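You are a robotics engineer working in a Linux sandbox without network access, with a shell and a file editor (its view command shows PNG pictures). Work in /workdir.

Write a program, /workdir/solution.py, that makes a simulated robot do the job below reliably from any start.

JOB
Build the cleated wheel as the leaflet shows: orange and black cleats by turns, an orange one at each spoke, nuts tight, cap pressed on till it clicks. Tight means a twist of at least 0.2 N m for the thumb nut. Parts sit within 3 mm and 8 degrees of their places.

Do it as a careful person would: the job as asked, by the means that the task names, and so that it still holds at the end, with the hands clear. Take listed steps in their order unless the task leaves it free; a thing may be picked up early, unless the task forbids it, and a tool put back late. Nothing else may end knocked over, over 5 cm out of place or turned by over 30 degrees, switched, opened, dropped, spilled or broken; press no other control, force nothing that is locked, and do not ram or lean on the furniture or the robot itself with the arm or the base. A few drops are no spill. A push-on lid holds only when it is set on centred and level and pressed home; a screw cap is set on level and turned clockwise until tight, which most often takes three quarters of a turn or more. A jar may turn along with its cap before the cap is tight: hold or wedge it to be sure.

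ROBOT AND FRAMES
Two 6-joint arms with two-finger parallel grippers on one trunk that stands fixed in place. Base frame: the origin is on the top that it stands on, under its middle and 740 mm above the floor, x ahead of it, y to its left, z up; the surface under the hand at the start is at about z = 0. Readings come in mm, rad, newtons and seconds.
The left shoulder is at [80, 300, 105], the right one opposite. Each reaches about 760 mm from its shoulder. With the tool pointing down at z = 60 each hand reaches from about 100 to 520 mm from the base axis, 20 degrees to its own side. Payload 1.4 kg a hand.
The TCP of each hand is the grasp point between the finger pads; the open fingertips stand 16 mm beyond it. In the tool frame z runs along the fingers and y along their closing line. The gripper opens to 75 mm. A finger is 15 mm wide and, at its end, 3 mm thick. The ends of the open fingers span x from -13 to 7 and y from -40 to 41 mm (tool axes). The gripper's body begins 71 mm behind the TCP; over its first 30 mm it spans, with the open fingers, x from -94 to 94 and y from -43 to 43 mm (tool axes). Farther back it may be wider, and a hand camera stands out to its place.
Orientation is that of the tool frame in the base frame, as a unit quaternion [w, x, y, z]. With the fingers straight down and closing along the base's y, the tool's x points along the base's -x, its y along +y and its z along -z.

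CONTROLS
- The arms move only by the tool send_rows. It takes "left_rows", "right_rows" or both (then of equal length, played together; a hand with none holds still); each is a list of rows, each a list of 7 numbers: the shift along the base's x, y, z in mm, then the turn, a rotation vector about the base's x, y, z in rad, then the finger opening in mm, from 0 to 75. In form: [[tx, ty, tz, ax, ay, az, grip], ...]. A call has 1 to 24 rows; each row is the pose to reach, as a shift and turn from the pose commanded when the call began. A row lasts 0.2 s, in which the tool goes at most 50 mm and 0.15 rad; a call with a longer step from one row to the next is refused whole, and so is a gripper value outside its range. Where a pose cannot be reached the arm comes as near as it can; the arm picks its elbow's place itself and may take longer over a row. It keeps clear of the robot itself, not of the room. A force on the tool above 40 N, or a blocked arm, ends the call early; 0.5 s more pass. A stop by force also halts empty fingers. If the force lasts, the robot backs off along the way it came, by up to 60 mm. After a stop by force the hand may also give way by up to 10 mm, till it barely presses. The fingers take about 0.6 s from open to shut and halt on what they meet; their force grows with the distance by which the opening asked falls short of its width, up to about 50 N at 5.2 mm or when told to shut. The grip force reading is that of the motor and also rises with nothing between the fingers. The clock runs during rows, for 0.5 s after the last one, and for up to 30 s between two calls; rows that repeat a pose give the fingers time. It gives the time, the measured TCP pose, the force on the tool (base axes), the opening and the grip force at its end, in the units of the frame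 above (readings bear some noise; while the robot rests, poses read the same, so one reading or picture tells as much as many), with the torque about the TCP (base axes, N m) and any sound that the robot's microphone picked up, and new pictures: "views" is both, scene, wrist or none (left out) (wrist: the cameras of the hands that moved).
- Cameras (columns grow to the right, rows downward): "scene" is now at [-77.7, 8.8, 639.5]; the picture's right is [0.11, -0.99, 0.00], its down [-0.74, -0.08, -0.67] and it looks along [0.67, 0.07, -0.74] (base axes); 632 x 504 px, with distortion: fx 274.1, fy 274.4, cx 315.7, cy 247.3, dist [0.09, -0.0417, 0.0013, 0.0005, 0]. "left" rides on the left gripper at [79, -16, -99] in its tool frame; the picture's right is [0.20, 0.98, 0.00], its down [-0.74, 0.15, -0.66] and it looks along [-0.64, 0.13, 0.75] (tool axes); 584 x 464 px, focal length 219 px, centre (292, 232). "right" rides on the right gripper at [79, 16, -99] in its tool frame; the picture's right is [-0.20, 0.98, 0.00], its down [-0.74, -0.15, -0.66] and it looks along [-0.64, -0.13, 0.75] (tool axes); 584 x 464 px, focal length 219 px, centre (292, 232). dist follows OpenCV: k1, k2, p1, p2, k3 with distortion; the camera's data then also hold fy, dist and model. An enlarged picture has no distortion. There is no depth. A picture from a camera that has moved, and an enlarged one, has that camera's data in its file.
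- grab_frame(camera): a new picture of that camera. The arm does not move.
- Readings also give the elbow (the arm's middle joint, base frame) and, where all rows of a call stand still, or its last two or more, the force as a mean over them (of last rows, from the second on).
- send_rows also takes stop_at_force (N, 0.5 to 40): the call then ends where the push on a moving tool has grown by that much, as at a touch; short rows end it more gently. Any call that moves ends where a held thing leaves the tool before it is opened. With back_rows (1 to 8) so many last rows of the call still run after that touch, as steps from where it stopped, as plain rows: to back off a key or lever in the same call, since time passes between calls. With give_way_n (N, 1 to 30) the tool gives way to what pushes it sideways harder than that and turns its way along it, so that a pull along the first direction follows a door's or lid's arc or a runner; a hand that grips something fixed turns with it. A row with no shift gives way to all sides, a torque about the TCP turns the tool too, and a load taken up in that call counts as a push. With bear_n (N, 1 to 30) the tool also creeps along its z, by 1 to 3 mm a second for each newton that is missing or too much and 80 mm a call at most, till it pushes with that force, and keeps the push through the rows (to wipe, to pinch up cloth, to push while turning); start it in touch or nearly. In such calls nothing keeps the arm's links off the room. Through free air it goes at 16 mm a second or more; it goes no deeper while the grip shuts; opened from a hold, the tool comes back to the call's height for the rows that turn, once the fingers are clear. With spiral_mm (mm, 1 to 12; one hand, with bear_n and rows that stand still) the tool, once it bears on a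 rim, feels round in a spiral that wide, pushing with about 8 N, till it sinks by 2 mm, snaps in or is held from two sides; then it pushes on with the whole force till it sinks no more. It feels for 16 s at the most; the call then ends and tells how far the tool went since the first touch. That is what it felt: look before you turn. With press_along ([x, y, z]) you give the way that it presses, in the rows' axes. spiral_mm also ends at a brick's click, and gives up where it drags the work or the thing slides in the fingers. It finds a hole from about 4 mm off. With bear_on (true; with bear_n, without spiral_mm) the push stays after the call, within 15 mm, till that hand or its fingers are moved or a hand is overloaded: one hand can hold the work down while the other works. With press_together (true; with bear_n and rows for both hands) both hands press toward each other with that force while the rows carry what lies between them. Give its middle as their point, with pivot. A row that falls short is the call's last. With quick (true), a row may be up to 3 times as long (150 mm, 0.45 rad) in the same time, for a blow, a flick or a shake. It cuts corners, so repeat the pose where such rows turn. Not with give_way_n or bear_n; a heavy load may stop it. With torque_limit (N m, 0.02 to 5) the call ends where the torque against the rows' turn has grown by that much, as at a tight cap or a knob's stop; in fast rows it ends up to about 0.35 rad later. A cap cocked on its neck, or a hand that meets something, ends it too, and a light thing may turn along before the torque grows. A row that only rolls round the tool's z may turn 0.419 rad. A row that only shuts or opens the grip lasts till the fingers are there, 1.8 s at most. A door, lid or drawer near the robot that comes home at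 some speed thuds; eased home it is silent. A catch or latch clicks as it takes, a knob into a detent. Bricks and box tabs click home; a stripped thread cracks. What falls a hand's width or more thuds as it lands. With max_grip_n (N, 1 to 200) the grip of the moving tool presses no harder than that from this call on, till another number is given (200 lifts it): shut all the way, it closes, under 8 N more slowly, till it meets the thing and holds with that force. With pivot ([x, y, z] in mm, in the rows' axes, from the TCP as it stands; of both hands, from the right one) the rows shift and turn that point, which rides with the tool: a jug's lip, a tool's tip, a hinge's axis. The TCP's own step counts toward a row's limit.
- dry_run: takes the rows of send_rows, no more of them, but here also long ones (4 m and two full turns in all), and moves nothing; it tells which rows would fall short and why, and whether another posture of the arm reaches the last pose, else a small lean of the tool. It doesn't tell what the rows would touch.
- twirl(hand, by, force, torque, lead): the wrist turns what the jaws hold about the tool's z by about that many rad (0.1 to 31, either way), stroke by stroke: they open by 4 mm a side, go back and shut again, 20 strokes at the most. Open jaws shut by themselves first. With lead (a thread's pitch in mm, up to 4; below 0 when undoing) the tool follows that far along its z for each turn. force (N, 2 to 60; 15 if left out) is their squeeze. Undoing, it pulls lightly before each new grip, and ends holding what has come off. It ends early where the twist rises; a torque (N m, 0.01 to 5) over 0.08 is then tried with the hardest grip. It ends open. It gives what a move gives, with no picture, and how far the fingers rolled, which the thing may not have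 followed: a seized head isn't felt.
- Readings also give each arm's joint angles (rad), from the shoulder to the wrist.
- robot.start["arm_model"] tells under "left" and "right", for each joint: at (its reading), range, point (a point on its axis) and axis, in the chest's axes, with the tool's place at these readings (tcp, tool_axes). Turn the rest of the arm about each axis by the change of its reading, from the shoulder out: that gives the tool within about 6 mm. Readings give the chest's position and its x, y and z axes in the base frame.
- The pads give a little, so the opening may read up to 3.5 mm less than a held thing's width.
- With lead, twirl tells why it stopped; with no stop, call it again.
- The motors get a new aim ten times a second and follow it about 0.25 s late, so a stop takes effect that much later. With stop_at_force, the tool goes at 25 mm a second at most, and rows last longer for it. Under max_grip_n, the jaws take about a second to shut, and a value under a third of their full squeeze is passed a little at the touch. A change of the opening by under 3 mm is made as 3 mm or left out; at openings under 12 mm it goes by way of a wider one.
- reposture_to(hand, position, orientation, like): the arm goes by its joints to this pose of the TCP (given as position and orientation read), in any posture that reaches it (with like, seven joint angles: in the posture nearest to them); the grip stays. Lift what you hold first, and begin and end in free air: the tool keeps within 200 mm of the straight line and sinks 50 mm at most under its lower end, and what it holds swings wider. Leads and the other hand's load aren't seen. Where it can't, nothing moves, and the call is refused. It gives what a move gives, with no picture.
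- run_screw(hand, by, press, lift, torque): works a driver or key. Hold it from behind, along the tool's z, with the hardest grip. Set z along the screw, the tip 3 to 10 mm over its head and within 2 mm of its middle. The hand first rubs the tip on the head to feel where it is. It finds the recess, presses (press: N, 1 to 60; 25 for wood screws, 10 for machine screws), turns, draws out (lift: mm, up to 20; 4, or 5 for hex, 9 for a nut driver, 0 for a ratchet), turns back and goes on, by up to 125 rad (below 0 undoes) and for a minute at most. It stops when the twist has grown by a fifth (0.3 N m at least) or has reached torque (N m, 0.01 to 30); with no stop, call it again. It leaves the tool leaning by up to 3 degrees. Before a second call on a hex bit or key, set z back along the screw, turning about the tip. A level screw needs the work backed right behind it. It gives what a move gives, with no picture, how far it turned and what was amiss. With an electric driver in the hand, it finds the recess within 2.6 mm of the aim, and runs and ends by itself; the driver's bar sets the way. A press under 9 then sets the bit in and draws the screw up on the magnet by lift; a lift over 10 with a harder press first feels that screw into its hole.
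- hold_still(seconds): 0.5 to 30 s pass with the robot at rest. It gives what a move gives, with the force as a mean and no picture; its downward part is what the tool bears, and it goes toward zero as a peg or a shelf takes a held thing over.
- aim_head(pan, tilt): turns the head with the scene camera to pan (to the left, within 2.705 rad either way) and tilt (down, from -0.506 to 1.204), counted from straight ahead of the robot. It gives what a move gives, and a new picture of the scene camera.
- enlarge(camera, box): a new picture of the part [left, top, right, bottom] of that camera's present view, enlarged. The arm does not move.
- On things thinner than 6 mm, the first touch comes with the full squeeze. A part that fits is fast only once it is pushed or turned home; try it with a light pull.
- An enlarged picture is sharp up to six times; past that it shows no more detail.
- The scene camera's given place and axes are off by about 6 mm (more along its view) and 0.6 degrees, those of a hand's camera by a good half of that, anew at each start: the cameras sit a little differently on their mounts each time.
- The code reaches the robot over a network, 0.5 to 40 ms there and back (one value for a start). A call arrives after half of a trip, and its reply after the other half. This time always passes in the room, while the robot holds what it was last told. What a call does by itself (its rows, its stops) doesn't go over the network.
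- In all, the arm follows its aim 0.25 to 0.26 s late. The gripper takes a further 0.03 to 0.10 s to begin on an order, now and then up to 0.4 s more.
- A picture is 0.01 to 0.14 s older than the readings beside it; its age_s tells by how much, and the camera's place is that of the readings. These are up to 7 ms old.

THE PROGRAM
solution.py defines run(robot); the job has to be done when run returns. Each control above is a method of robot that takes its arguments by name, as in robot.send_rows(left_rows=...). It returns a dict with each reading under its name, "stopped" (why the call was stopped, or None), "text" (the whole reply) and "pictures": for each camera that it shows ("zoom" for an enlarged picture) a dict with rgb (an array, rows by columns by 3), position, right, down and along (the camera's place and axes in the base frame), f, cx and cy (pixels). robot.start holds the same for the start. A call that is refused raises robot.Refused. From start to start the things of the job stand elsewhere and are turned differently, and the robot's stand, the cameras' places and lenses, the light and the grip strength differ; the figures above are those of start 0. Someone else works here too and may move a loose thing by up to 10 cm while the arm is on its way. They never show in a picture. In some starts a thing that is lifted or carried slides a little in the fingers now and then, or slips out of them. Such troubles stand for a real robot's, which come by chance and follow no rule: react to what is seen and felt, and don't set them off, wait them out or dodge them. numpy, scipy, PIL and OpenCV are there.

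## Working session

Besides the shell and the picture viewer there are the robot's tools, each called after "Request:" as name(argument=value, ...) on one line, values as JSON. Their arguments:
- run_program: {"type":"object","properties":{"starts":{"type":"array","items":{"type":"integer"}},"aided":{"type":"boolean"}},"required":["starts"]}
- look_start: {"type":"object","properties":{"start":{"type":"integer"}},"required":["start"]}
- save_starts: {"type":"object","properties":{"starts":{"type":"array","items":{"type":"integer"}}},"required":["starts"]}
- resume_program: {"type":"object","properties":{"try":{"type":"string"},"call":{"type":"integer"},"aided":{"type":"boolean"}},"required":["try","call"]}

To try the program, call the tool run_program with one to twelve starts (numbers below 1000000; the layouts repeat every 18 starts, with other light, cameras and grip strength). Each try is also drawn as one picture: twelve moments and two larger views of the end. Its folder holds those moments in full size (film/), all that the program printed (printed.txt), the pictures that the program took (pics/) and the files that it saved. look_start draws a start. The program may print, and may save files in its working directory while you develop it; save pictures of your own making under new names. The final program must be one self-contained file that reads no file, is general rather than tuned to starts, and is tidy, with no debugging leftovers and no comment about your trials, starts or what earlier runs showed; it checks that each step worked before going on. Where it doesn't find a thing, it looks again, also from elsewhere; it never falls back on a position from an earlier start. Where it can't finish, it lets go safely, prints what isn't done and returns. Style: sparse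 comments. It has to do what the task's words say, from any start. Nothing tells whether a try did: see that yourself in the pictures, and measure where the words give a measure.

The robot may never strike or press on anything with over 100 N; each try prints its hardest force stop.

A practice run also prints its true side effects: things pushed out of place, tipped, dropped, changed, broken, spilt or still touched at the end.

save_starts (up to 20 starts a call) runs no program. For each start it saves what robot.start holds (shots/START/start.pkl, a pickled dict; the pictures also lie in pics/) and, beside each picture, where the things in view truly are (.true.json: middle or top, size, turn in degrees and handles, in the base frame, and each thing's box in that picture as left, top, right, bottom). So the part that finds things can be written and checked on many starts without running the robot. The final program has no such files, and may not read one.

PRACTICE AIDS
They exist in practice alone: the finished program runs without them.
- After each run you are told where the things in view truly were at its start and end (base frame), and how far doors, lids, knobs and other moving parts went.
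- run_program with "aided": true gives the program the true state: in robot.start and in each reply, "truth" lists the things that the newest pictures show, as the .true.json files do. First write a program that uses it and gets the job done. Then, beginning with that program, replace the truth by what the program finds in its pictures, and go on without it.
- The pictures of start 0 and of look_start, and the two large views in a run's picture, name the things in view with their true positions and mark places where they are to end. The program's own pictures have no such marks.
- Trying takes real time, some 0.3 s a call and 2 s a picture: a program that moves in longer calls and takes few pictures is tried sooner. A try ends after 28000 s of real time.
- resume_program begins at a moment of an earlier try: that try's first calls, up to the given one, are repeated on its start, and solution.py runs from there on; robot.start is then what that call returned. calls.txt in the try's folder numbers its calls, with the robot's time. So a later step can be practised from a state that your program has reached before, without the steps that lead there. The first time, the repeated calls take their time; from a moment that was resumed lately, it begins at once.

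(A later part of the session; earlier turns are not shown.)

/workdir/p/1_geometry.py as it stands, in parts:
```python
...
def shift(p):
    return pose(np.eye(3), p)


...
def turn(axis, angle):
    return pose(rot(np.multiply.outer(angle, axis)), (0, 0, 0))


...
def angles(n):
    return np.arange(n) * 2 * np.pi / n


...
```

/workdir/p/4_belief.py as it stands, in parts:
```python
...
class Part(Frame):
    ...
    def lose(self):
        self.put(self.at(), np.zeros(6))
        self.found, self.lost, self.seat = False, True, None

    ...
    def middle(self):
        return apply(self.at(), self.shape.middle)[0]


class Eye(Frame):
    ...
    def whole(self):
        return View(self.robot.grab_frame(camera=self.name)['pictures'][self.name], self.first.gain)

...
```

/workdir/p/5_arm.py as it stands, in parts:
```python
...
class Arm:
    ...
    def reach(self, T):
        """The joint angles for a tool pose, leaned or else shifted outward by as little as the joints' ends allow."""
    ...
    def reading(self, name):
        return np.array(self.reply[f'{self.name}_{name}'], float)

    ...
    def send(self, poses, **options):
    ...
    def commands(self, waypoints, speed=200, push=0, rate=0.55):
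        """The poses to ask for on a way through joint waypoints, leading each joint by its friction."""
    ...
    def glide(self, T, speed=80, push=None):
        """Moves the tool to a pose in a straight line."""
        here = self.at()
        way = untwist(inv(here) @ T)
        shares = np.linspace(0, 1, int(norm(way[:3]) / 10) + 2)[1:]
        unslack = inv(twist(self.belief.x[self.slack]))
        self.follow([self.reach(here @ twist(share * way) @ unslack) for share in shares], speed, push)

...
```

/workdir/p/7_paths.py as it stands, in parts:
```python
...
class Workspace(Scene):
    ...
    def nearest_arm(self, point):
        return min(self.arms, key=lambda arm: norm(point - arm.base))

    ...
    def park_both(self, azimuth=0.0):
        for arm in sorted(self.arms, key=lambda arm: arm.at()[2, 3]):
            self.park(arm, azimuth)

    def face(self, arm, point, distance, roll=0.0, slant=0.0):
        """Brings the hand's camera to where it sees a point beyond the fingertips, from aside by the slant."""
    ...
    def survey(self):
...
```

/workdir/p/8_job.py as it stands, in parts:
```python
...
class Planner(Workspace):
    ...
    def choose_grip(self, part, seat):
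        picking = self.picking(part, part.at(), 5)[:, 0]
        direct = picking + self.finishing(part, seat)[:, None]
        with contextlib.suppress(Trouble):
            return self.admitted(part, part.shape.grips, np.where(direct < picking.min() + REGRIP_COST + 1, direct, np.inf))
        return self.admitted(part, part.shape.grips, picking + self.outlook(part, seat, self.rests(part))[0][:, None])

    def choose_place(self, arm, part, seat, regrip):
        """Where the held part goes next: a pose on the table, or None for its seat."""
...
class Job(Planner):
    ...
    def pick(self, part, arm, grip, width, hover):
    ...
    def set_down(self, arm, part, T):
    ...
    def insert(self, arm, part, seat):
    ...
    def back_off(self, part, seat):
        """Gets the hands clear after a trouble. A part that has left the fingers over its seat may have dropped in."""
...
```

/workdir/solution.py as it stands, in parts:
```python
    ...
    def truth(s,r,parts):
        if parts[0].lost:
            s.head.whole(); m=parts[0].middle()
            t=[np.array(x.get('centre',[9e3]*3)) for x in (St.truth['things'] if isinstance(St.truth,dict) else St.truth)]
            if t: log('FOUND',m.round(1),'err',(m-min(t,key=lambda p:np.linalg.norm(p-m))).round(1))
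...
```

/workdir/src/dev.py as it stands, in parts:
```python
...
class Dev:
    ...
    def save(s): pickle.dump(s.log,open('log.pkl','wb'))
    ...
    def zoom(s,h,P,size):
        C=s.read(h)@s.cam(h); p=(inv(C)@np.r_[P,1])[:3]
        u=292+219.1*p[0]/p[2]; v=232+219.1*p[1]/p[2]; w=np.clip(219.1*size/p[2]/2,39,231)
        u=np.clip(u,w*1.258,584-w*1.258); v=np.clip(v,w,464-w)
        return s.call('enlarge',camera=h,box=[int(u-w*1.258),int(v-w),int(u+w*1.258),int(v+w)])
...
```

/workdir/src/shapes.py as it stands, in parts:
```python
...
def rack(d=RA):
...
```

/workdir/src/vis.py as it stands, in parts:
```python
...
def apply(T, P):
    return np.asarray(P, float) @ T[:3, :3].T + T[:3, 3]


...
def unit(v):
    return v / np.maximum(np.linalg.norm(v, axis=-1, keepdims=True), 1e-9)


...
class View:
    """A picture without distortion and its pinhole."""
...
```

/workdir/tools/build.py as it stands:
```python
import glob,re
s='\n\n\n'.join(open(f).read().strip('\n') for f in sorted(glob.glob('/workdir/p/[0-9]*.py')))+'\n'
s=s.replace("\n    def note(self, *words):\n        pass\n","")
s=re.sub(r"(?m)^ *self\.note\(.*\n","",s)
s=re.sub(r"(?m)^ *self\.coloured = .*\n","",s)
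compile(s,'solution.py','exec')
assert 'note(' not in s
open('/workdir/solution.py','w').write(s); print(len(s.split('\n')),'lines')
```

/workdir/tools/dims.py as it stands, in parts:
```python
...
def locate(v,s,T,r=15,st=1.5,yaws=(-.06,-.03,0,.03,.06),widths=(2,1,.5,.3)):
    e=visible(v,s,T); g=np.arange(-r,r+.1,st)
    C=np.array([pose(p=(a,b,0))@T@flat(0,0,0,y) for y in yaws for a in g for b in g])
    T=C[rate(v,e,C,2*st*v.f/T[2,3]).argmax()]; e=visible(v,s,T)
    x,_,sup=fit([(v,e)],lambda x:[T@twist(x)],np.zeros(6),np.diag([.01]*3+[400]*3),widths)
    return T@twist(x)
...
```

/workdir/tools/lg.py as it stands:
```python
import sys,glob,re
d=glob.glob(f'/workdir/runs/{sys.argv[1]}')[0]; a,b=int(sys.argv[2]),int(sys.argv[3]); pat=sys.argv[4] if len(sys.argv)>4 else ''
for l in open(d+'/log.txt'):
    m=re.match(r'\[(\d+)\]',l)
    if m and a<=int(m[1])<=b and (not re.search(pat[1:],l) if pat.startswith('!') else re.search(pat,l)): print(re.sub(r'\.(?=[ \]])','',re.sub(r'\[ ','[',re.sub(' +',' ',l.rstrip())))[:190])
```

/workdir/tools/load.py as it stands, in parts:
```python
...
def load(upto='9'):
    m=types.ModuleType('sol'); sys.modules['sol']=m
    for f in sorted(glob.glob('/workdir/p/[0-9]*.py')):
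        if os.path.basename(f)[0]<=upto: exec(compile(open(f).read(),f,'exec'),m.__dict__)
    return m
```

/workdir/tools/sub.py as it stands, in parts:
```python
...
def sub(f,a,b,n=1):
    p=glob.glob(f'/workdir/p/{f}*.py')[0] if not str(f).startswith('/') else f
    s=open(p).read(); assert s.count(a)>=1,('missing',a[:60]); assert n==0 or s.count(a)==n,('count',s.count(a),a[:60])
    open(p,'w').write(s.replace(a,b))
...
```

```bash
cd /workdir && cat p/7_paths.py
```

```text
# ---------------------------------------------------------------- getting about

MARGIN = 25.0
GUARD = 20.0  # the robot keeps its arms about this far apart, and its hands, counted as wide open, out of GUARDED
GUARDED = [(shift((60, y, 0)), (42, 110, 60, 0)) for y in (-300, 300)] + [(turn(Y, -0.38), (48, 31, 500, 0)), (up(0), (0, 0, 46, 72))]
RESTING = [2.5, 2.5, 0.7, 0.04, 0.04, 0.08]
PROPPED = [2.5, 2.5, 2.5, 0.08, 0.08, 0.08]


def placed(shapes):
    return [(at @ T, size) for shape, at in shapes for T, size in shape.solids]


class Workspace(Scene):
    """Moves the arms without touching anything."""

    def solids(self, skip=None, floor=-2.0):
        solids = placed(self.body() + [(part.shape, part.at()) for part in self.parts
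                                       if part.found and part is not skip and part.parent not in self.arms])
        solids.append((up(floor - 1000), (9000, 9000, 1000, 0)))
        robot = inv(self.table)[:3, 3]
        for way in (X, -X, Y, -Y):
            edge = abs(way[:2]) @ self.table_half
            if edge - robot @ way > 300:
                solids.append((self.table @ shift(way * (edge + 2000)), (2000, 2000, 2000, 0)))
        return solids

    def obstacles(self, arm):
        """What a travelling arm keeps off: the solids, the other arm and the layer in which unseen things may lie."""
        other = self.other(arm)
        centres, radii = other.balls(other.joints(), other.opening)
        own = GUARDED + [(other.at() @ shift((-44, 0, -45)), (50, 50, 70, GUARD))]
        own += [(shift(centre), (0, 0, r, r + GUARD)) for centre, r in zip(centres, radii) if r > 20]
        return self.solids(floor=30 if self.stand.found else SPINDLE_TOP) + own

    def other(self, arm):
        return self.arms[arm is self.arms[0]]

    def nearest_arm(self, point):
        return min(self.arms, key=lambda arm: norm(point - arm.base))

    @staticmethod
    def clearance(arm, q, opening, solids, load=np.zeros((0, 3))):
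        """How far the fingers with their load, and the rest of the arm, are from the nearest solid, per posture."""
        centres, radii = arm.balls(q, opening)
        upper_arm, fingers = centres[:, -4:], len(load) + 2 * len(FINGER_BALLS)
        centres = np.concatenate([apply(arm.chain(q)[-1], load), centres[:, :-4]], 1)
        gaps = norm(centres[:, :, None] - upper_arm[:, None], axis=3).min(2) - 45
        gaps[:, -4:] = np.inf
        gaps = np.minimum(gaps, distances(centres, solids, 85)) - np.r_[np.zeros(len(load)), radii[:-4]]
        return gaps[:, :fingers].min(1), gaps[:, fingers:].min(1)

    def travel(self, arm, goal):
        start, solids = arm.joints(), self.obstacles(arm)
        load = apply(arm.holding(), arm.held.shape.corners) if arm.held else np.zeros((0, 3))
        opening = max(arm.opening, arm.reading('opening'))

        def drawn_back(q, rise, pull, aside=0):
            T = arm.chain(q)[-1]
            inward = unit((arm.base - T[:3, 3]) * (1, 1, 0))
            with contextlib.suppress(Trouble):
                return arm.reach(shift(rise * Z + pull * inward + aside * np.cross(Z, inward)) @ T)
            return q

        def batches():
            yield 1, [[]]
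            ends = [(drawn_back(start, *way), drawn_back(goal, *way)) for way in lattice((0, 30, 70, 120), (0, 70, 150))]
            yield 1, [vias for a, b in ends for vias in ([a], [b], [a, b])]
            for tolerance in (10, 20, 1000):
                ways = RANDOM.uniform((-20, -100, -60), (250, 250, 60), (50, 2, 3))
                yield tolerance, [[drawn_back(start, *a), drawn_back(goal, *b)] for a, b in ways]

        def judge(vias):
            q = dense([start, *vias, goal], 24)
            gap = np.minimum(*self.clearance(arm, q, opening, solids, load))
            far = np.r_[0, np.cumsum(norm(np.diff(q, axis=0) * (300, 300, 300, 150, 150, 80), axis=1))]
            need = np.minimum(MARGIN, np.minimum(gap[0] + 0.2 * far, gap[-1] + 0.2 * (far[-1] - far)) - 3)
            lack = np.maximum(need - gap, 0).max() if gap.min() > min(gap[0], gap[-1], 8) - 4 else np.inf
            return far[-1] + 100 * lack, lack, vias

        routes = []
        for tolerance, batch in batches():
            routes = sorted([*routes, *map(judge, batch)], key=lambda route: (route[1] > tolerance, route[0]))
            for _ in range(min(6, sum(lack <= tolerance for _, lack, _ in routes))):
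                way = [*routes.pop(0)[2], goal]
                if 'fall short' not in arm.rehearse(way):
                    return arm.follow(way)
        arm.mishaps.append(goal)
        raise NoWay(f'no clear way for the {arm.name} arm')

    def park(self, arm, azimuth=0.0, coming=()):
        """Folds the arm up over its base, facing near the azimuth (outward is positive), clear of the other's postures."""
        other = self.other(arm)
        aside, lean = lattice(np.arange(-1.2, 2.3 - azimuth, 0.2), (0, -0.4, 0.5)).T
        q = np.array([(-azimuth - a, b - 0.35, 1.45 - b, 1.45, np.pi / 2, 0) for a, b in zip(aside, lean)])
        gap = np.minimum(*self.clearance(arm, q, 75, self.obstacles(arm)))
        merit = np.minimum(gap, MARGIN + 3) - abs(aside) - abs(lean)
        for posture in (other.joints(), *coming):
            apart = norm(arm.balls(q, 75)[0][:, :, None] - other.balls(posture, 75)[0], axis=3).min(2)
            merit += 0.05 * np.minimum(apart, 150).sum(1) + 0.3 * np.minimum(apart.min(1), 150)
        if norm(q[merit.argmax()] - arm.joints()) > 0.25:
            self.travel(arm, q[merit.argmax()])

    def make_room(self, arm, postures=()):
        with contextlib.suppress(Trouble):
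            self.park(self.other(arm), 0.3, postures)

    def go(self, arm, goal):
        self.make_room(arm, [goal])
        self.travel(arm, goal)

    def park_both(self, azimuth=0.0):
        for arm in sorted(self.arms, key=lambda arm: arm.at()[2, 3]):
            self.park(arm, azimuth)

    def face(self, arm, point, distance, roll=0.0, slant=0.0):
        """Brings the hand's camera to where it sees a point beyond the fingertips, from aside by the slant."""
        self.make_room(arm)
        outward = unit((point - arm.base) * (1, 1, 0))
        aside = np.cross(Z, outward)
        lean, side, yaw, factor = lattice(np.arange(-0.2, 1.3, 0.2), (-0.5, -0.25, 0, 0.25, 0.5), angles(18), (1, 1.3, 1.7)).T
        R = (turn(aside, -lean) @ turn(outward, side) @ turn(Z, yaw) @ turn(Y, np.pi))[:, :3, :3]
        rays = R @ (-0.23, 0, 0.97) * (distance * factor)[:, None]
        q, room = arm.solve(pose(R, point - rays - R @ arm.eye.local[:3, 3]))
        cost = abs(q[:, 5] - roll) + 2 * norm(unit(rays) - unit(slant * aside - Z), axis=1) + 2 * factor + abs(side)
        order = np.argsort(np.where(room > 0.05, cost, np.inf))[:min(400, (room > 0.05).sum())]
        if len(order):
            sight = distances(point - rays[order, None] * np.linspace(0.12, 1, 30)[:, None], self.solids(self.stand))
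            cost[order] += 3 * (sight.min(1) < 0)
            order = order[np.minimum(*self.clearance(arm, q[order], 75, self.obstacles(arm))) > MARGIN]
        for goal in q[order[np.argsort(cost[order])[:30:10]]]:
            with contextlib.suppress(Trouble):
                arm.opening = 75.0
                self.travel(arm, goal)
                return True
        return False

    def calibrate(self, arm):
        """Learns the arm's errors from views of the stand."""
        for roll in (0, 1.3, -1.3):
            if self.face(arm, self.stand.middle(), 250, roll) and self.look(arm.eye, self.stand):
                self.look(arm.eye, self.stand)
        self.park(arm)

    def likeness(self, view, eye, shape):
        """The pixels in which a fallen part may show, leaving out the found things of its colour."""
        alike = [other for other in SHAPES if other is not PLATE] if shape is BEARING else [shape, LEAFLET]
        return self.open_view(view, eye, alike + [ORANGE, NUT, CAP])

    def locate(self, part, point):
        """Finds the pose of a part that lies anyhow near a point, from its silhouettes and then its edges."""
        shape, arm, silhouettes = part.shape, self.nearest_arm(point), []

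        def picture(eye):
            view = eye.zoom(point, shape.reach + 35)
            mask = np.where(self.likeness(view, eye, shape), view.mask(shape.colours[0][0]), 0.4)
            silhouettes.append((view, eye.at(), mask))

        picture(self.head)
        for side in (1, -1):
            if self.face(arm, point, 170 + shape.reach, side * arm.sign, 0.45 * side):
                picture(arm.eye)
        attitudes = Rotation.random(100, random_state=RANDOM).as_matrix() if not shape.big else rot(np.outer(angles(60), Z))
        propped = climb(shape, pose(attitudes, point) @ shift(-shape.middle), silhouettes, 1)
        propped = [T for T in propped if self.supported(part, T)][:24]
        resting = shift(point * (1, 1, 0)) @ turn(Z, angles(16))
        resting = np.vstack([climb(shape, resting @ rest, silhouettes, [1, 1, 0, 0, 0, 1])[:8] for rest in shape.rests])
        middle = apply((propped or resting)[0], shape.middle)[0]
        views = [(arm.eye.zoom(middle, shape.reach + 25), arm.eye), (silhouettes[0][0], self.head)]
        flat = self.choose(part, resting, RESTING, views), part.at()
        if not propped or self.choose(part, propped, PROPPED, views) < flat[0] + 0.08:
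            part.lay(flat[1], RESTING)
        if self.measure(*views[0], part) and not self.taken(part) and self.face(arm, part.middle(), 150 + shape.reach):
            part.found = self.look(arm.eye, part) > 0.4 and self.supported(part, part.at())
        if part.found:
            self.ground(part)

    def supported(self, part, T):
        return abs(distances(apply(T, part.shape.body), self.solids(part, 0)).min()) < 7

    def ground(self, part):
        """Takes in that a part neither floats nor reaches into the table."""
        P = apply(part.at(), part.shape.body)
        rise = min(-distances(P, self.solids(part, 0)).min(), max(-P[:, 2].min(), 0))
        if rise:
            self.belief.update(part.at, up(rise + 0.5) @ part.at(), covariance(part.in_own_axes([100, 100, 0.5, 3, 3, 3])))

    def find_fallen(self, part, eye, view, tried):
        shape, colour, camera = part.shape, part.shape.colours[0][0], eye.at()
        pattern = [(colour, 10, np.vstack([circle(shape.reach * share) for share in (0.15, 0.4 if not shape.big else 0.9)])),
                   ('not ' + colour, 10, circle(shape.reach + 14))]
        points = []
        for T in spots(view, camera, pattern, [0], self.likeness(view, eye, shape), 2):
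            ray = np.linspace(T[:3, 3] + 10 * Z, camera[:3, 3], 150)[:100]
            points.append(ray[self.in_sight(view, eye, ray).argmax()])
        for point in points:
            if not part.found and point[2] < 140 and sum(norm(point - other) < 25 for other in tried) < 2:
                tried.append(point)
                self.locate(part, point)

    def search(self, parts):
        """Looks for parts with the head, then with the hands' cameras wherever the table has been seen least."""
        within = (abs(apply(inv(self.table), GRID)[..., :2]) < self.table_half - 40).all(2)
        likely = np.exp(-norm(GRID - (parts[0] if parts[0].lost else self.stand).middle(), axis=2) / 400)
        unseen = likely * within * (np.min([norm(GRID - arm.base, axis=2) for arm in self.arms], 0) < 550)
        unseen[distances(GRID + Z, self.solids(floor=-100)) < 5] = 0
        tried = []
        for azimuth in [0, 1.0] + [None] * 16:
            if all(part.found for part in parts):
                return
            eyes = [self.head]
            if azimuth is None:
                point = GRID[cheapest(-cv2.GaussianBlur(unseen, (0, 0), 8) * (unseen > 0))]
                unseen[norm(GRID - point, axis=2) < 80] *= 0.3
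                arm = self.nearest_arm(point)
                eyes = [arm.eye, self.head] * self.face(arm, point, 280)
            else:
                self.park_both(azimuth)
            for eye in eyes:
                view = eye.whole()
                unseen *= 1 - 0.7 * overhead(view, eye.at(), self.open_view(view, eye, SHAPES), 10)
                for part in parts:
                    if not part.found and (part.shape.big or not part.lost):
                        self.find(part, eye, view)
                    if not part.found and part.lost:
                        self.find_fallen(part, eye, view, tried)
        if not all(part.found for part in parts):
            raise Trouble('cannot find the ' + ', '.join(part.shape.name for part in parts if not part.found))

    def survey(self):
        for part in (self.leaflet, *self.nuts):
            self.find(part, self.head, self.head.first)
        self.park_both()
        self.find(self.leaflet, self.head, self.head.whole())
        self.search([self.leaflet, self.stand, self.drum])
        for arm in self.arms:
            self.calibrate(arm)
        self.search(self.parts[3:10])
```

```bash
cd /workdir && cat p/5_arm.py; ls runs/055_start16 runs/055_start16/ov | head -30; du -sh runs; df -h . | tail -1; nproc; free -g
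```

```text
# ---------------------------------------------------------------- the arms

LOW = np.array([-2.583, -1.536, 0.035, -1.536, 0.035, -2.059])
HIGH = np.array([3.019, 2.059, 3.054, 1.536, 3.107, 2.059])
STIFFNESS = np.array([80, 80, 80, 10, 10, 10]) * 1000.0
FRICTION = np.array([6.5, 9, 8.5, 6, 7, 6]) / 1000
BACKLASH = 0.002
BEND = np.array([0, 7, 5, 7, 3, 0]) / 1000  # by which a level link hangs lower than its joint reads
SLACK = [0.6] * 3 + [0.0025] * 3
TCP_FROM_WRIST = np.array([44, 0, 166.3])
FINGER_BALLS = np.array([(3.5, 1.5, 13.5, 2.5), (-3.5, 1.5, 13.5, 2.5), (3, 2.5, 2, 3), (-6, 2.5, 2, 3), (-15, 2.5, 2, 3),
                         (1, 4, -14, 4.5), (-13, 4, -14, 4.5), (-27, 4, -14, 4.5), (-2, 8, -33, 8), (-22, 8, -33, 8),
                         (-41, 8, -33, 8), (-6, 12, -55, 13), (-28, 12, -55, 13), (-50, 12, -55, 13)])
HAND_BALLS = np.vstack([lattice((-78, -45, -12), (-27, 0, 27), [-87], [17]),
                        [(-44, 0, -125, 38), (-44, 0, -170, 38), (20, 0, -125, 14), (45, 0, -118, 14), (84, 0, -106, 30)]])
WRIST_BALLS = np.array([(74, 0, 70, 40), (30, 0, 30, 36)])
FOREARM_BALLS = np.array([(245, 0, 60, 50), *lattice((196, 147, 98), [0], [55], [42]), (45, 0, 40, 52), (0, 0, 0, 52)])
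UPPER_ARM_BALLS = lattice([0], [0], (211, 158, 106, 53), [42])
SHOULDER_RADIUS = 66


class Arm:
    """An arm with soft joints. Its angles and poses are the true ones, as far as the belief knows them."""

    def __init__(self, robot, belief, name):
        self.robot, self.belief, self.name = robot, belief, name
        self.sign = 1 if name == 'right' else -1
        self.base = np.array([60, -300 * self.sign, 105])
        self.mount = Frame(belief, shift(self.base) @ turn(Y, -0.015), [15, 15, 15, 0.005, 0.008, 0.012])
        self.offsets, self.bends = belief.add([0, 0.012, 0.01, 0.045, 0.035, 0.06]), belief.add(0.6 * BEND)
        self.slack = belief.add(SLACK)
        self.reply, self.q, self.play, self.snapped = {}, None, 0.0, False
        self.read(robot.start)
        self.aim = self.as_read(self.q)
        self.sag, self.opening, self.held, self.mishaps = np.zeros(6), 75.0, None, []
        self.eye = Eye(robot, belief, name, [3.5] * 3 + [0.005] * 3, self)
        belief.update(self.at, self.aim, covariance([2, 2, 2, 1, 1, 1]))

    def chain(self, q, mount=None):
        """The frames of the six joints, each turning about its own axis in axes(), and of the tool."""
        steps = [(0, 0, 0), (20, 0, 0), (0, 0, 264), (245, 0, 60), (74, 0, 0), (0, 0, 0)]
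        turns = np.moveaxis(q - np.array([0, 0, 1, 0, 1, 0]) * np.pi / 2, -1, 0)
        links = [shift(step) @ turn(axis, angle) for step, axis, angle in zip(steps, self.axes(), turns)]
        links[0] = (self.mount.at() if mount is None else mount) @ links[0]
        return list(itertools.accumulate(links + [turn(Y, np.pi / 2) @ shift(TCP_FROM_WRIST)], np.matmul))

    def as_read(self, q):
        return self.chain(q, shift(self.base))[-1]

    def axes(self):
        return [Z * self.sign, Y, Y, Y, -Z * self.sign, X * self.sign]

    def solve(self, T, mount=None):
        """The joint angles for tool poses and the room left to the joints' ends, below zero where out of reach."""
        T = inv(self.mount.at() if mount is None else mount) @ T
        x, y, z = np.moveaxis(T[..., :3, 3] - T[..., :3, :3] @ TCP_FROM_WRIST, -1, 0)
        azimuth = np.arctan2(y, x)
        M = turn(Z, -azimuth) @ T @ turn(Y, -np.pi / 2)
        pitch = np.arctan2(-M[..., 2, 0], M[..., 0, 0])
        yaw, roll = np.arcsin(np.clip(M[..., 1, 0], -1, 1)), np.arctan2(-M[..., 1, 2], M[..., 1, 1])
        r, h = np.hypot(x, y) - 20 - 74 * np.cos(pitch), z + 74 * np.sin(pitch)
        upper, fore, span = 264, np.hypot(245, 60), np.clip(np.hypot(r, h), 20, 516)
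        shoulder = np.arctan2(r, h) - np.arccos((upper ** 2 + span ** 2 - fore ** 2) / (2 * upper * span))
        bend = np.arccos((span ** 2 - upper ** 2 - fore ** 2) / (2 * upper * fore))
        elbow = bend + np.arctan2(60, 245)
        q = np.stack([azimuth * self.sign, shoulder, elbow, pitch - shoulder - elbow + np.pi / 2,
                      np.pi / 2 - yaw * self.sign, roll * self.sign], -1)
        as_read = q - self.error(q, self.belief.x)
        return q, np.minimum(np.minimum(as_read - LOW, HIGH - as_read).min(-1), bend - 0.3)

    def reach(self, T):
        """The joint angles for a tool pose, leaned or else shifted outward by as little as the joints' ends allow."""
        outward = unit((T[:3, 3] - self.base) * (1, 1, 0))
        for shifts in ([0], np.arange(5, 150, 10)):
            out, lean = lattice(shifts, np.arange(0, 1.2, 0.03)).T
            R = rot(np.outer(lean, np.cross(outward, Z))) @ T[:3, :3]
            q, room = self.solve(pose(R, T[:3, 3] + np.outer(out, outward)))
            if room.max() > 0.012:
                return q[np.argmax(room > 0.012)]
        raise Trouble(f'the {self.name} arm cannot reach')

    def dread(self, q):
        """How near the postures are to those at which something went wrong."""
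        return sum((np.exp(-6 * ((q - bad) ** 2).sum(-1)) for bad in self.mishaps), np.zeros(len(q)))

    def error(self, q, x):
        """By how much the true joint angles exceed their readings."""
        lever = np.concatenate([0 * q[..., :1], np.sin(np.cumsum(q[..., 1:4], -1)), np.cos(q[..., 4:])], -1)
        return x[..., self.offsets] + (BEND + x[..., self.bends]) * lever

    def joints(self, x=None):
        return self.q + self.error(self.q, self.belief.x if x is None else x) - np.eye(6)[0] * self.play * BACKLASH

    def at(self, x=None):
        x = self.belief.x if x is None else x
        return self.chain(self.joints(x), self.mount.at(x))[-1] @ twist(x[..., self.slack])

    def balls(self, q, opening):
        """Centres and radii of balls that cover the fingers, the hand, the wrist, the forearm and, last, the upper arm."""
        frames = self.chain(q)
        finger = FINGER_BALLS[:, :3] + np.multiply.outer(opening, Y / 2)[..., None, :]
        centres = [apply(frames[-1], P) for P in (finger, finger * (1, -1, 1), HAND_BALLS[:, :3])]
        links = [WRIST_BALLS, FOREARM_BALLS, UPPER_ARM_BALLS]
        centres += [apply(frame, balls[:, :3]) for frame, balls in zip(frames[3:0:-1], links)]
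        return np.concatenate(centres, -2), np.vstack([FINGER_BALLS, FINGER_BALLS, HAND_BALLS, *links])[:, 3]

    def fingers(self):
        gap = self.reading('opening') / 2
        return [pose(np.array([X, Z, side * Y]).T, side * gap * Y) for side in (1, -1)]

    def reading(self, name):
        return np.array(self.reply[f'{self.name}_{name}'], float)

    def read(self, reply):
        self.reply.update({key: value for key, value in reply.items() if key != 'pictures'})
        self.snapped |= 'snap' in reply['text']
        rounded = self.as_read(np.delete(self.reading('joint angles'), 2))
        q = self.solve(pose(rounded[:3, :3], self.reading('position')), shift(self.base))[0]
        if self.q is not None:
            self.play = np.clip(self.play + (q - self.q)[0] / BACKLASH, -1, 1)
            self.belief.fade(self.slack, 0.985 * np.exp(-norm(q - self.q)), SLACK)
        self.q = q

    def rows(self, poses):
        turns = rotvec(poses[:, :3, :3] @ self.aim[:3, :3].T)
        for last, this in zip(turns, turns[1:]):
            if norm(this - last) > np.pi:
                this -= 2 * np.pi * unit(this)
        return {f'{self.name}_rows': np.c_[(poses - self.aim)[:, :3, 3], turns, [self.opening] * len(poses)].tolist()}

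    def send(self, poses, **options):
        path = [self.aim]
        for T in poses:
            last = path[-1]
            step, swing = (T - last)[:3, 3], rotvec(T[:3, :3] @ last[:3, :3].T)
            pieces = int(max(norm(step) / 48, norm(swing) / (0.4 if options.get('quick') else 0.125))) + 1
            path += [pose(rot(swing * k) @ last[:3, :3], last[:3, 3] + step * k) for k in np.arange(1, pieces + 1) / pieces]
        for first in range(1, len(path), 20):
            part = np.array(path[first:first + 20])
            reply = self.robot.send_rows(**self.rows(part), **options)
            self.read(reply)
            self.aim = part[-1]
            why = reply['stopped'] or ', '.join(words for words in ('out of reach', 'leant on something') if words in reply['text'])
            if why:
                self.resume()
                raise Trouble(f'the {self.name} arm stopped: {why}')

    def yielding(self, q, force, moment=(0, 0, 0)):
        """How far the joints give under a force and moment on the TCP."""
        frames = self.chain(q)
        return np.array([(F[:3, :3] @ axis) @ (np.cross((frames[-1] - F)[:3, 3], force) + 1000 * np.array(moment))
                         for F, axis in zip(frames, self.axes())]) / STIFFNESS

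    def droop(self, q, push=0):
        return self.sag + self.yielding(q, Z * ((self.held.shape.weight if self.held else 0) - push))

    def resume(self):
        """After a stop the robot has changed the commanded pose; this makes it a known one again."""
        self.aim = self.as_read(self.q - self.yielding(self.q, self.reading('contact_force'), self.reading('moment')))
        for rise in (0, 20, 50):
            q = self.reach(up(rise) @ self.at())
            aim = self.as_read(q - self.error(q, self.belief.x) + self.sag)
            quaternion = np.roll(Rotation.from_matrix(aim[:3, :3]).as_quat(), 1)
            with contextlib.suppress(self.robot.Refused):
                self.read(self.robot.reposture_to(hand=self.name, position=aim[:3, 3].tolist(), orientation=quaternion.tolist(),
                                                  like=self.reading('joint angles').tolist()))
                self.aim = aim
                return

    def commands(self, waypoints, speed=200, push=0, rate=0.55):
        """The poses to ask for on a way through joint waypoints, leading each joint by its friction."""
        start = self.joints()
        q = dense([start, *waypoints], 12)
        T = self.chain(q)[-1]
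        steps = untwist(inv(T[:-1]) @ T[1:])
        rows = np.r_[0, np.cumsum(5 * np.maximum(norm(steps[:, :3], axis=1) / speed, norm(steps[:, 3:], axis=1) / rate) + 1e-9)]
        n = np.arange(int(rows[-1]) + 3)
        pace = np.cumsum(np.minimum(np.minimum(n, n[::-1]) + 1, 3))
        q = np.array([np.interp(pace / pace[-1] * rows[-1], rows, joint) for joint in q.T]).T
        way = np.clip(np.diff(q, axis=0, prepend=[start]) / 1e-4, -1, 1)
        return self.as_read(np.clip(q - self.error(q, self.belief.x) + self.droop(q[-1], push) + FRICTION * way, LOW, HIGH))

    def rehearse(self, waypoints):
        """What the robot has to say against a way."""
        poses = self.commands(waypoints)
        try:
            return self.robot.dry_run(**self.rows(poses[np.linspace(0, len(poses) - 1, 24).astype(int)]))['text']
        except self.robot.Refused:
            return 'would fall short'

    def may_take(self, T):
        return 'no clear posture' not in self.rehearse([self.reach(T)])

    def follow(self, waypoints, speed=200, push=None, rate=0.55):
        """Moves through joint waypoints. push is a downward force, where the tool is in touch."""
        self.send(self.commands(waypoints, speed, push or 0, rate), quick=rate > 0.6)
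        if push is None:
            self.sag = np.clip(self.sag + 0.12 * np.clip(waypoints[-1] - self.joints(), -0.02, 0.02), -0.06, 0.06)

    def glide(self, T, speed=80, push=None):
        """Moves the tool to a pose in a straight line."""
        here = self.at()
        way = untwist(inv(here) @ T)
        shares = np.linspace(0, 1, int(norm(way[:3]) / 10) + 2)[1:]
        unslack = inv(twist(self.belief.x[self.slack]))
        self.follow([self.reach(here @ twist(share * way) @ unslack) for share in shares], speed, push)

    def creep(self, T, point, tolerance):
        """Edges the tool toward a pose till a point of it is within the tolerance sideways.

        Every command lands a little off, so each joint is led up to its breakaway in small steps.
        """
        unslack = inv(twist(self.belief.x[self.slack]))
        lead = np.zeros(6)
        for _ in range(8):
            here = self.at()
            gap = (apply(T, point) - apply(here, point))[0]
            if norm(gap[:2]) < tolerance and abs(gap[2]) < 2.5:
                break
            step = self.solve(shift(gap * (1, 1, abs(gap[2]) > 2)) @ here @ unslack)[0] - self.joints()
            way = np.sign(step) * (abs(step) > tolerance / 600)
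            lead = np.where(lead * way > 0, lead + 0.15 * way, 0.45 * way)
            self.send([self.as_read(self.q + self.droop(self.q) + 0.6 * step + lead * FRICTION)])

    def relax(self):
        way = untwist(inv(self.aim) @ self.as_read(self.q + self.sag))
        self.send(self.aim @ twist(np.outer(np.linspace(0.2, 1, 5), way)))

    def holding(self):
        return self.held.seen_from(self)()

    def carry(self, T, speed=80, push=None):
        self.glide(T @ inv(self.holding()), speed, push)

    def grip(self, opening, force=200):
        self.opening = float(np.clip(opening, 0, 75))
        self.send([self.aim] * 3, max_grip_n=force)
runs/055_start16:
calls.txt
ck
film.png
log.txt
m.pkl
ov
printed.txt
rows.pkl
solution.py

runs/055_start16/ov:
001.jpg
002.jpg
003.jpg
004.jpg
005.jpg
006.jpg
007.jpg
008.jpg
009.jpg
010.jpg
011.jpg
012.jpg
013.jpg
014.jpg
015.jpg
016.jpg
017.jpg
018.jpg
2.2G	runs
/dev/vda        252G  3.6G   78G   5% /
2
               total        used        free      shared  buff/cache   available
Mem:               3           0           3           0           0           3
Swap:              0           0           0
```

```bash
cd /workdir && python3 tools/build.py && cp solution.py safe_055.py; for d in runs/04[0-9]_* runs/05[0-4]_*; do if [ -f $d/log.txt ]; then n=$(grep -c "LOCATE" $d/log.txt); dr=$(grep -c DROPPED $d/log.txt); if [ $n -gt 0 ] && [ $dr -eq 0 ]; then echo "== $d"; grep -E "find cleat holder|LOCATE.*True" $d/log.txt | cut -c1-130 | head -6; fi; fi; done; cat tools/ev.sh; cat tools/mkres.sh; cat tools/res.py
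```

```text
1898 lines
== runs/040_start11
[139] find cleat holder scene True [ 492.  -305.9    0.   -38.     0. ]
[888] LOCATE thumb nut [ 704. -256.   10.] True [ 705.9 -252.7    9.1] [-0.39  0.86  0.33]
== runs/040_start13
[96] find cleat holder scene False [0. 0. 0. 0. 0.]
[102] find cleat holder scene False [0. 0. 0. 0. 0.]
[106] find cleat holder right True [ 215.7 -518.1    0.1  -94.2    0. ]
[1143] LOCATE black cleat [ 336. -340.   10.] True [ 322.9 -338.2    7.8] [-1.    0.03 -0.01]
== runs/041_start1
[49] find cleat holder scene True [ 329.9 -269.5   -0.   -71.8    0. ]
[536] LOCATE black cleat [ 336. -284.   10.] True [ 333.3 -286.9   18.6] [-0.29  0.87  0.4 ]
== runs/053_start13
[46] find cleat holder scene False [0. 0. 0. 0. 0.]
[54] find cleat holder scene False [0. 0. 0. 0. 0.]
[58] find cleat holder right True [ 214.4 -518.3    0.   -94.1    0. ]
[328] LOCATE orange cleat [  -4. -440.   10.] True [  -4.6 -441.7   13.3] [0.3  0.95 0.03]
[948] LOCATE black cleat [ 308. -388.   10.] True [ 305.8 -399.     6. ] [0.52 0.85 0.  ]
== runs/053_start17
[50] find cleat holder scene True [ 356.8 -264.     0.   -98.3    0. ]
[1350] LOCATE cap [356. 172.  10.] True [364.7 175.2   8. ] [-0.  0.  1.]
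== runs/053_start2
[50] find cleat holder scene True [ 298.7 -262.9    0.   -85.8    0. ]
[459] LOCATE black cleat [ 376. -332.   10.] True [ 380.2 -330.3    7.7] [-0.91 -0.24  0.33]
== runs/053_start9
[48] find cleat holder scene True [ 212.8 -510.6    0.   -80.9    0. ]
[1092] LOCATE thumb nut [ 190. -333.   86.] True [ 182.6 -315.   104.3] [-0.07 -0.04  1.  ]
#!/bin/bash
# events of runs
for d in /workdir/runs/$1*; do echo "== $(basename $d)"; python3 /workdir/tools/lg.py $(basename $d) ${2:-0} 99999 'DROPPED|FOUND|TROUBLE|CHECKP|LOCATE|SETDOWN|REFUSED|send_rows|reposture|RIM|DONE|Traceb' | sed -E 's/\[([0-9]+)\] CHECKPOINT.*/\1/; s/(RIM|SETDOWN).*/\1/; s/send_rows .*\(row/(row/; s/; the commanded.*//' | cut -c1-110 | tr '\n' ';' | cut -c1-${3:-1500}; echo; done
#!/bin/bash
sed "s/RUN/$1/; s/CALL/$2/" /workdir/tools/res.py > /workdir/solution.py
import sys,os,re; sys.path.insert(0,'/workdir/tools')
def run(robot):
    import dbg
    from dbg import S,log,np,K,cv2
    @dbg.guard
    def main(r):
        job=dbg.restore('/workdir/runs/RUN/ck/CALL.pkl',r); dbg.rest(job)
        job.park_both()
        job.head.whole(); log('DONE'); print('DONE')
    main(robot)
```

```bash
cd /workdir && cat tools/sub.py tools/load.py tools/lg.py tools/mont.py && python3 - <<'E'
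import json,glob
t=json.load(open(glob.glob('shots/3/pics/*scene*.true.json')[0]))
th=t['things'] if isinstance(t,dict) else t
for x in th[:6]: print(x)
print([x['name'] for x in th])
E
python3 tools/lg.py 055_start16 2200 2220 'match|LOCATE' | awk 'NR%9==0' | cut -c1-150 | head -20
```

```text
import glob
def sub(f,a,b,n=1):
    p=glob.glob(f'/workdir/p/{f}*.py')[0] if not str(f).startswith('/') else f
    s=open(p).read(); assert s.count(a)>=1,('missing',a[:60]); assert n==0 or s.count(a)==n,('count',s.count(a),a[:60])
    open(p,'w').write(s.replace(a,b))
def between(f,a,b,new):
    p=glob.glob(f'/workdir/p/{f}*.py')[0] if not str(f).startswith('/') else f
    s=open(p).read(); i=s.index(a); j=s.index(b,i+1) if b else len(s)
    open(p,'w').write(s[:i]+new+s[j:])
import glob,sys,types,os
def load(upto='9'):
    m=types.ModuleType('sol'); sys.modules['sol']=m
    for f in sorted(glob.glob('/workdir/p/[0-9]*.py')):
        if os.path.basename(f)[0]<=upto: exec(compile(open(f).read(),f,'exec'),m.__dict__)
    return m
import sys,glob,re
d=glob.glob(f'/workdir/runs/{sys.argv[1]}')[0]; a,b=int(sys.argv[2]),int(sys.argv[3]); pat=sys.argv[4] if len(sys.argv)>4 else ''
for l in open(d+'/log.txt'):
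    m=re.match(r'\[(\d+)\]',l)
    if m and a<=int(m[1])<=b and (not re.search(pat[1:],l) if pat.startswith('!') else re.search(pat,l)): print(re.sub(r'\.(?=[ \]])','',re.sub(r'\[ ','[',re.sub(' +',' ',l.rstrip())))[:190])
import sys
from PIL import Image, ImageDraw
def mont(files,out,cols=2,scale=1.0):
    ims=[Image.open(f).convert('RGB') for f in files]
    ims=[i.resize((int(i.width*scale),int(i.height*scale)),Image.LANCZOS) for i in ims]
    w=max(i.width for i in ims);h=max(i.height for i in ims)
    rows=(len(ims)+cols-1)//cols
    M=Image.new('RGB',(w*cols,h*rows))
    d=ImageDraw.Draw(M)
    for k,i in enumerate(ims):
        M.paste(i,((k%cols)*w,(k//cols)*h))
        d.text(((k%cols)*w+3,(k//cols)*h+3),'/'.join(files[k].split('/')[-3:]).replace('pics/',''),fill=(255,0,255))
    M.save(out)
if __name__=='__main__':
    mont(sys.argv[4:],sys.argv[1],int(sys.argv[2]),float(sys.argv[3]))
{'name': 'wheel drum', 'centre': [228.0, 226.0, 23.0], 'size': [150.0, 150.0, 46.0], 'yaw': -44.0, 'tilt': 0, 'foot_top_z': [0.0, 46.0], 'box': [176, 234, 248, 300]}
{'name': 'tall cleat', 'centre': [331.0, -220.0, 27.0], 'size': [25.0, 14.0, 45.0], 'yaw': -80.0, 'tilt': 0, 'foot_top_z': [4.0, 49.0], 'box': [389, 216, 402, 229]}
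{'name': 'low cleat', 'centre': [348.0, -319.0, 27.0], 'size': [19.0, 14.0, 45.0], 'yaw': -80.0, 'tilt': 0, 'foot_top_z': [4.0, 49.0], 'box': [425, 209, 440, 223]}
{'name': 'tall cleat', 'centre': [339.0, -270.0, 27.0], 'size': [25.0, 14.0, 45.0], 'yaw': -80.0, 'tilt': 0, 'foot_top_z': [4.0, 49.0], 'box': [407, 212, 421, 226]}
{'name': 'low cleat', 'centre': [357.0, -368.0, 27.0], 'size': [19.0, 14.0, 45.0], 'yaw': -80.0, 'tilt': 0, 'foot_top_z': [4.0, 49.0], 'box': [444, 205, 459, 219]}
{'name': 'tall cleat', 'centre': [380.0, -212.0, 27.0], 'size': [25.0, 14.0, 45.0], 'yaw': -80.0, 'tilt': 0, 'foot_top_z': [4.0, 49.0], 'box': [382, 201, 396, 215]}
['wheel drum', 'tall cleat', 'low cleat', 'tall cleat', 'low cleat', 'tall cleat', 'low cleat', 'tall cleat', 'low cleat', 'tall cleat', 'low cleat', 'tall cleat', 'low cleat', 'clamp plate', 'flanged bearing', 'thumb nut']
[2202] match#3283 right thumb nut sup 0.19 col 0.79 n 123 chi 4.9 [-2.1 -7.9 -0.6 2.3 89 -12 ]
[2202] match#3288 scene thumb nut sup 0.49 col 0.57 n 22 chi 0.9 [0.3 3.9 -0.7 -29.7 11.8 1.3]
[2202] match#3297 right thumb nut sup 0.18 col 0.89 n 125 chi 0.9 [-1.4 -0.4 0.2 19.4 -32 1.5]
[2202] match#3306 scene thumb nut sup 0.28 col 1.00 n 20 chi 0.7 [-2.9 -0.8 -0 -6.6 -32.5 0.3]
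[2202] match#3314 right thumb nut sup 0.20 col 0.86 n 137 chi 2.5 [2.5 3.5 -1.1 -22.7 71.2 -1 ]
[2202] match#3321 scene thumb nut sup 0.52 col 1.00 n 22 chi 0.5 [0.4 -0.7 -2.1 -0.7 -69.1 1.8]
[2202] match#3330 right thumb nut sup 0.42 col 0.91 n 128 chi 2.6 [-5.4 -0.3 0.4 -57.1 52.7 127.9]
[2202] match#3339 scene thumb nut sup 0.45 col 1.00 n 25 chi 1.0 [0.1 -1.2 -0.4 -81.1 -107.1 3 ]
[2202] match#3348 right thumb nut sup 0.44 col 0.90 n 128 chi 2.3 [3.9 -2.3 -1.7 138.4 23.7 44 ]
[2202] match#3356 scene thumb nut sup 0.49 col 1.00 n 25 chi 2.9 [-0 1.4 -2 -152.3 140.1 -87.8]
[2206] LOCATE thumb nut [472 -172 10] False [470.9 -170.6 13.3] [-0.12 0.99 0.05]
[2215] match#3367 right thumb nut sup 0.18 col 0.79 n 97 chi 2.0 [0.5 -5.6 1.2 10.8 -23.1 -47.5]
[2215] match scene thumb nut hidden
[2215] match#3376 right thumb nut sup 0.19 col 0.80 n 135 chi 1.8 [-0.1 -2.9 -4.1 117.2 -1.2 4.4]
[2215] match scene thumb nut hidden
[2215] match#3385 right thumb nut sup 0.17 col 0.63 n 138 chi 0.4 [1.8 -0.8 0.8 -7.5 7.2 -18.9]
[2215] match scene thumb nut hidden
[2215] match#3394 right thumb nut sup 0.20 col 0.77 n 112 chi 3.9 [7.2 -0.2 -0.4 178.1 -8.9 26.6]
[2215] match scene thumb nut hidden
[2215] match#3403 right thumb nut sup 0.19 col 0.87 n 124 chi 2.1 [2.6 2.7 3.4 55.9 124.9 -17 ]
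```

```bash
cd /workdir && python3 tools/lg.py 055_start16 2200 2220 'match.*right' | sort -k7 -r | head -3; python3 tools/lg.py 055_start16 2100 2400 'LOCATE|DROPP|TROUB'; cd runs/055_start16/ov && python3 /workdir/tools/mont.py /workdir/tmp/a.png 3 0.6 3348.jpg 3367.jpg 3403.jpg
```

```text
[2215] match#3406 right thumb nut sup 0.47 col 0.97 n 136 chi 6.5 [-3 -7 9 -54.2 28.4 -8.7]
[2202] match#3318 right thumb nut sup 0.45 col 0.87 n 129 chi 2.1 [-4.1 4.6 -1.1 -3.8 10.9 -63.2]
[2202] match#3324 right thumb nut sup 0.44 col 0.91 n 129 chi 3.0 [4.2 -3.6 -2.9 6.1 134.4 60.5]
[2104] LOCATE thumb nut [588 252 10] False [575.7 248.6 12.5] [0 0 1]
[2114] LOCATE thumb nut [568 204 10] False [545.7 214.6 12.5] [0 -0 -1]
[2142] LOCATE thumb nut [312 341 22] False [331 402 12.5] [0 0 1]
[2156] LOCATE thumb nut [327 -37 36] False [257.4 -4.1 12.5] [0 0 1]
[2170] TROUBLE cannot find the thumb nut
[2170] TROUBLE SKIPPED thumb nut
[2185] DROPPED thumb nut [301 -371 110]
[2185] TROUBLE dropped
[2206] LOCATE thumb nut [472 -172 10] False [470.9 -170.6 13.3] [-0.12 0.99 0.05]
[2218] LOCATE thumb nut [500 -568 10] False [511.9 -577.1 12.1] [0.69 0.7 0.15]
[2234] LOCATE thumb nut [472 -172 10] False [473.6 -169.4 9.8] [-0.21 0.95 0.24]
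[2244] LOCATE thumb nut [508 -576 10] False [500.5 -575.7 12.8] [0.95 0.33 0 ]
[2295] TROUBLE cannot find the thumb nut
[2311] LOCATE thumb nut [472 -172 10] False [473.6 -166.4 12.5] [0 -0 -1]
[2324] LOCATE thumb nut [500 -568 10] False [506.7 -572.7 13.8] [0.69 0.71 0.13]
[2340] LOCATE thumb nut [472 -172 10] False [472.6 -167.1 7.4] [0.84 -0.53 0.12]
[2350] LOCATE thumb nut [508 -576 10] False [501.9 -576.6 12.8] [0.99 0.11 0 ]
[2387] LOCATE thumb nut [568 204 10] False [545.6 214.3 12.5] [0 -0 -1]
[2397] LOCATE thumb nut [588 252 10] False [578.7 253.4 12.5] [0 0 1]
```

View /workdir/tmp/a.png

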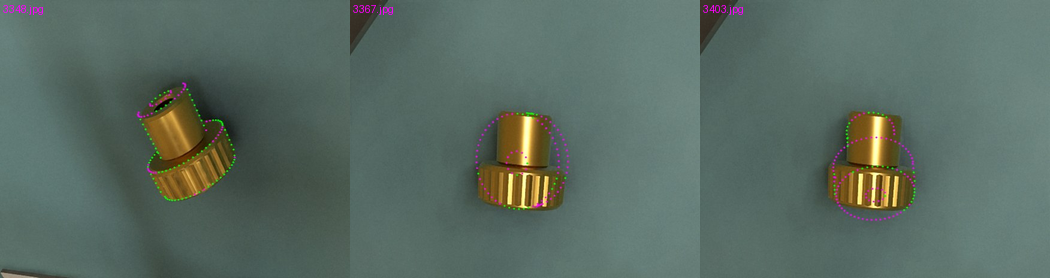

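```bash
cd /workdir/runs/055_start16/ov && python3 -c "
from PIL import Image
a=Image.open('3348.jpg').crop((200,110,430,360)).resize((690,750),Image.LANCZOS); b=Image.open('3406.jpg').crop((180,140,410,390)).resize((690,750),Image.LANCZOS)
m=Image.new('RGB',(1380,750)); m.paste(a,(0,0)); m.paste(b,(690,0)); m.resize((1104,600)).save('/workdir/tmp/a.png')"
```

```text
(no output)
```

View /workdir/tmp/a.png

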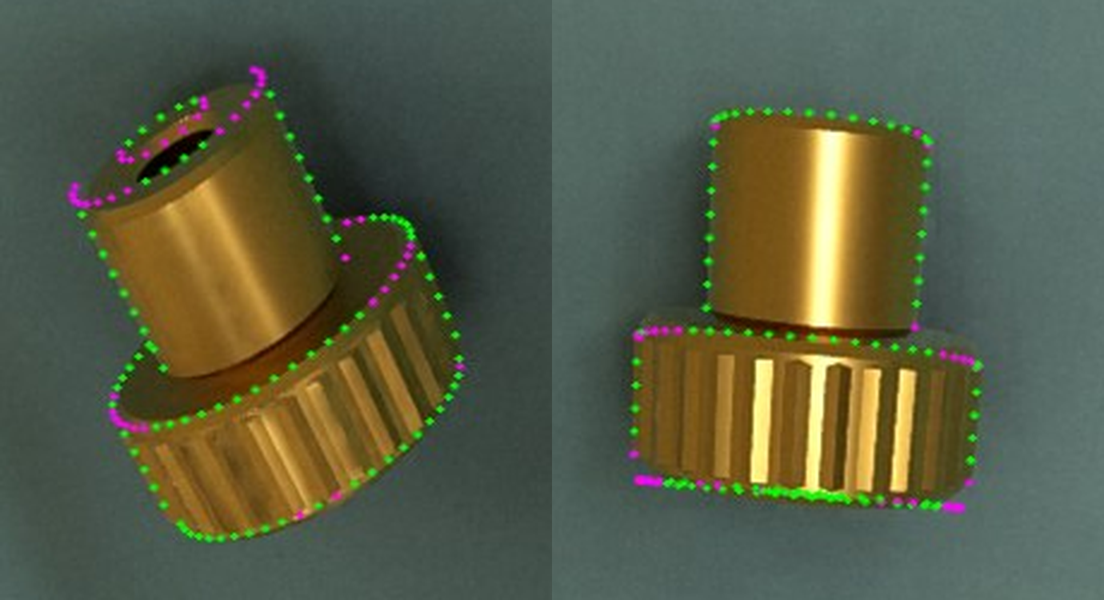

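```bash
cd /workdir && cp -r p p_old55 && python3 - <<'E'
import sys; sys.path.insert(0,'tools')
from sub import *
sub(7,'''    def face(self, arm, point, distance, roll=0.0, slant=0.0):
        """Brings the hand's camera to where it sees a point beyond the fingertips, from aside by the slant."""''','''    def face(self, arm, point, distance, roll=0.0, slant=(0, 0)):
        """Brings the hand's camera to where it sees a point beyond the fingertips, its sight slanting outward and aside."""''')
sub(7,"(-0.5, -0.25, 0, 0.25, 0.5), angles(18)","np.arange(-0.75, 0.8, 0.25), angles(18)")
sub(7,"cost = abs(q[:, 5] - roll) + 2 * norm(unit(rays) - unit(slant * aside - Z), axis=1) + 2 * factor + abs(side)",
"askew = norm(unit(rays) - unit(slant @ np.array([outward, aside]) - Z), axis=1)\n        cost = abs(q[:, 5] - roll) + (8 if any(slant) else 2) * askew + 2 * factor + abs(side)")
sub(7,"side * arm.sign, 0.45 * side)","side * arm.sign, (0, 0.45 * side))")
E
cat > tools/collect.py <<'E'
import sys,os,re,pickle; sys.path.insert(0,'/workdir/tools')
def run(robot):
    import dbg
    from dbg import S,log,np,St
    rng=np.random.default_rng(int(re.findall(r'\d+',os.getcwd())[-1]))
    NAME={'orange cleat':'tall cleat','black cleat':'low cleat','thumb nut':'thumb nut','bearing':'flanged bearing'}
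    def things(): return St.truth['things'] if isinstance(St.truth,dict) else St.truth
    init=S.View.__init__
    def keep(s,p,g=None): init(s,p,g); St.raw={k:p[k] for k in p}
    S.View.__init__=keep
    def snap(job,tag,eye,point,radius):
        v=eye.zoom(point,radius) if radius else eye.whole()
        raw=St.raw; dbg.save(job,tag); return dict(tag=tag,n=St.n,eye=eye.name,raw=raw,gain=v.gain,truth=things())
    @dbg.guard
    def main(r):
        job=S.Job(r); job.survey(); os.makedirs('data',exist_ok=True)
        steps=job.steps(); slot=steps[1][1][0]
        order=[0,1,2,7,3,9,10,6]
        for k,i in enumerate(order):
            part=job.cleats[i]
            try:
                arm,*rest=job.choose_grip(part,slot); job.pick(part,arm,*rest)
                here=part.middle()
                if k<2:
                    job.set_down(arm,part,job.choose_place(arm,part,slot,True)); continue
                to=S.apply(job.rack.at(),[rng.uniform(-90,90),rng.uniform(-70,70),0])[0]; to[2]=here[2]+rng.uniform(15,60)
                arm.glide(S.up(to[2]-here[2])@arm.at())
                q=arm.reach(S.shift((to-here)*(1,1,0))@arm.at()@S.turn(S.Y,rng.uniform(-.3,.3)))
                poses=arm.commands([q])[:20]; poses=np.array([T for T in poses])
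                arm.send(poses[:-3]); 
                arm.opening=float(arm.reading('opening'))+25; arm.send(poses[-3:])
                point=part.middle(); arm.held=None; part.lose(); log('DROPPED',part.shape.name,point.round())
                arm.glide(S.up(30)@arm.at())
            except S.Trouble as e:
                log('TROUBLE',e); job.back_off(part,slot); continue
            point[2]=15; shots=[]
            job.park_both(); shots+=[snap(job,'head',job.head,point,0),snap(job,'headzoom',job.head,point,110)]
            arm=job.nearest_arm(point)
            for slant in ((0,.65),(.7,0),(0,-.65),(-.3,0)):
                if job.face(arm,point,260,0,slant): shots.append(snap(job,str(slant),arm.eye,point,105))
            pickle.dump(dict(i=i,point=point,shots=shots),open(f'data/{k}.pkl','wb'))
            known=[p.middle() for p in job.cleats if p.found]
            t=[np.array(x['centre']) for s in shots for x in s['truth'] if x['name']==NAME[part.shape.name]]
            t=[c for c in t if min(np.linalg.norm(c-m) for m in known)>10]
            if t:
                c=min(t,key=lambda c:np.linalg.norm(c-point)); job.locate(part,c); log('FOUND',c,(part.middle()-c).round(1))
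        job.park_both(); log('DONE')
    main(robot)
E
cp tools/collect.py solution.py
```

```text
(no output)
```

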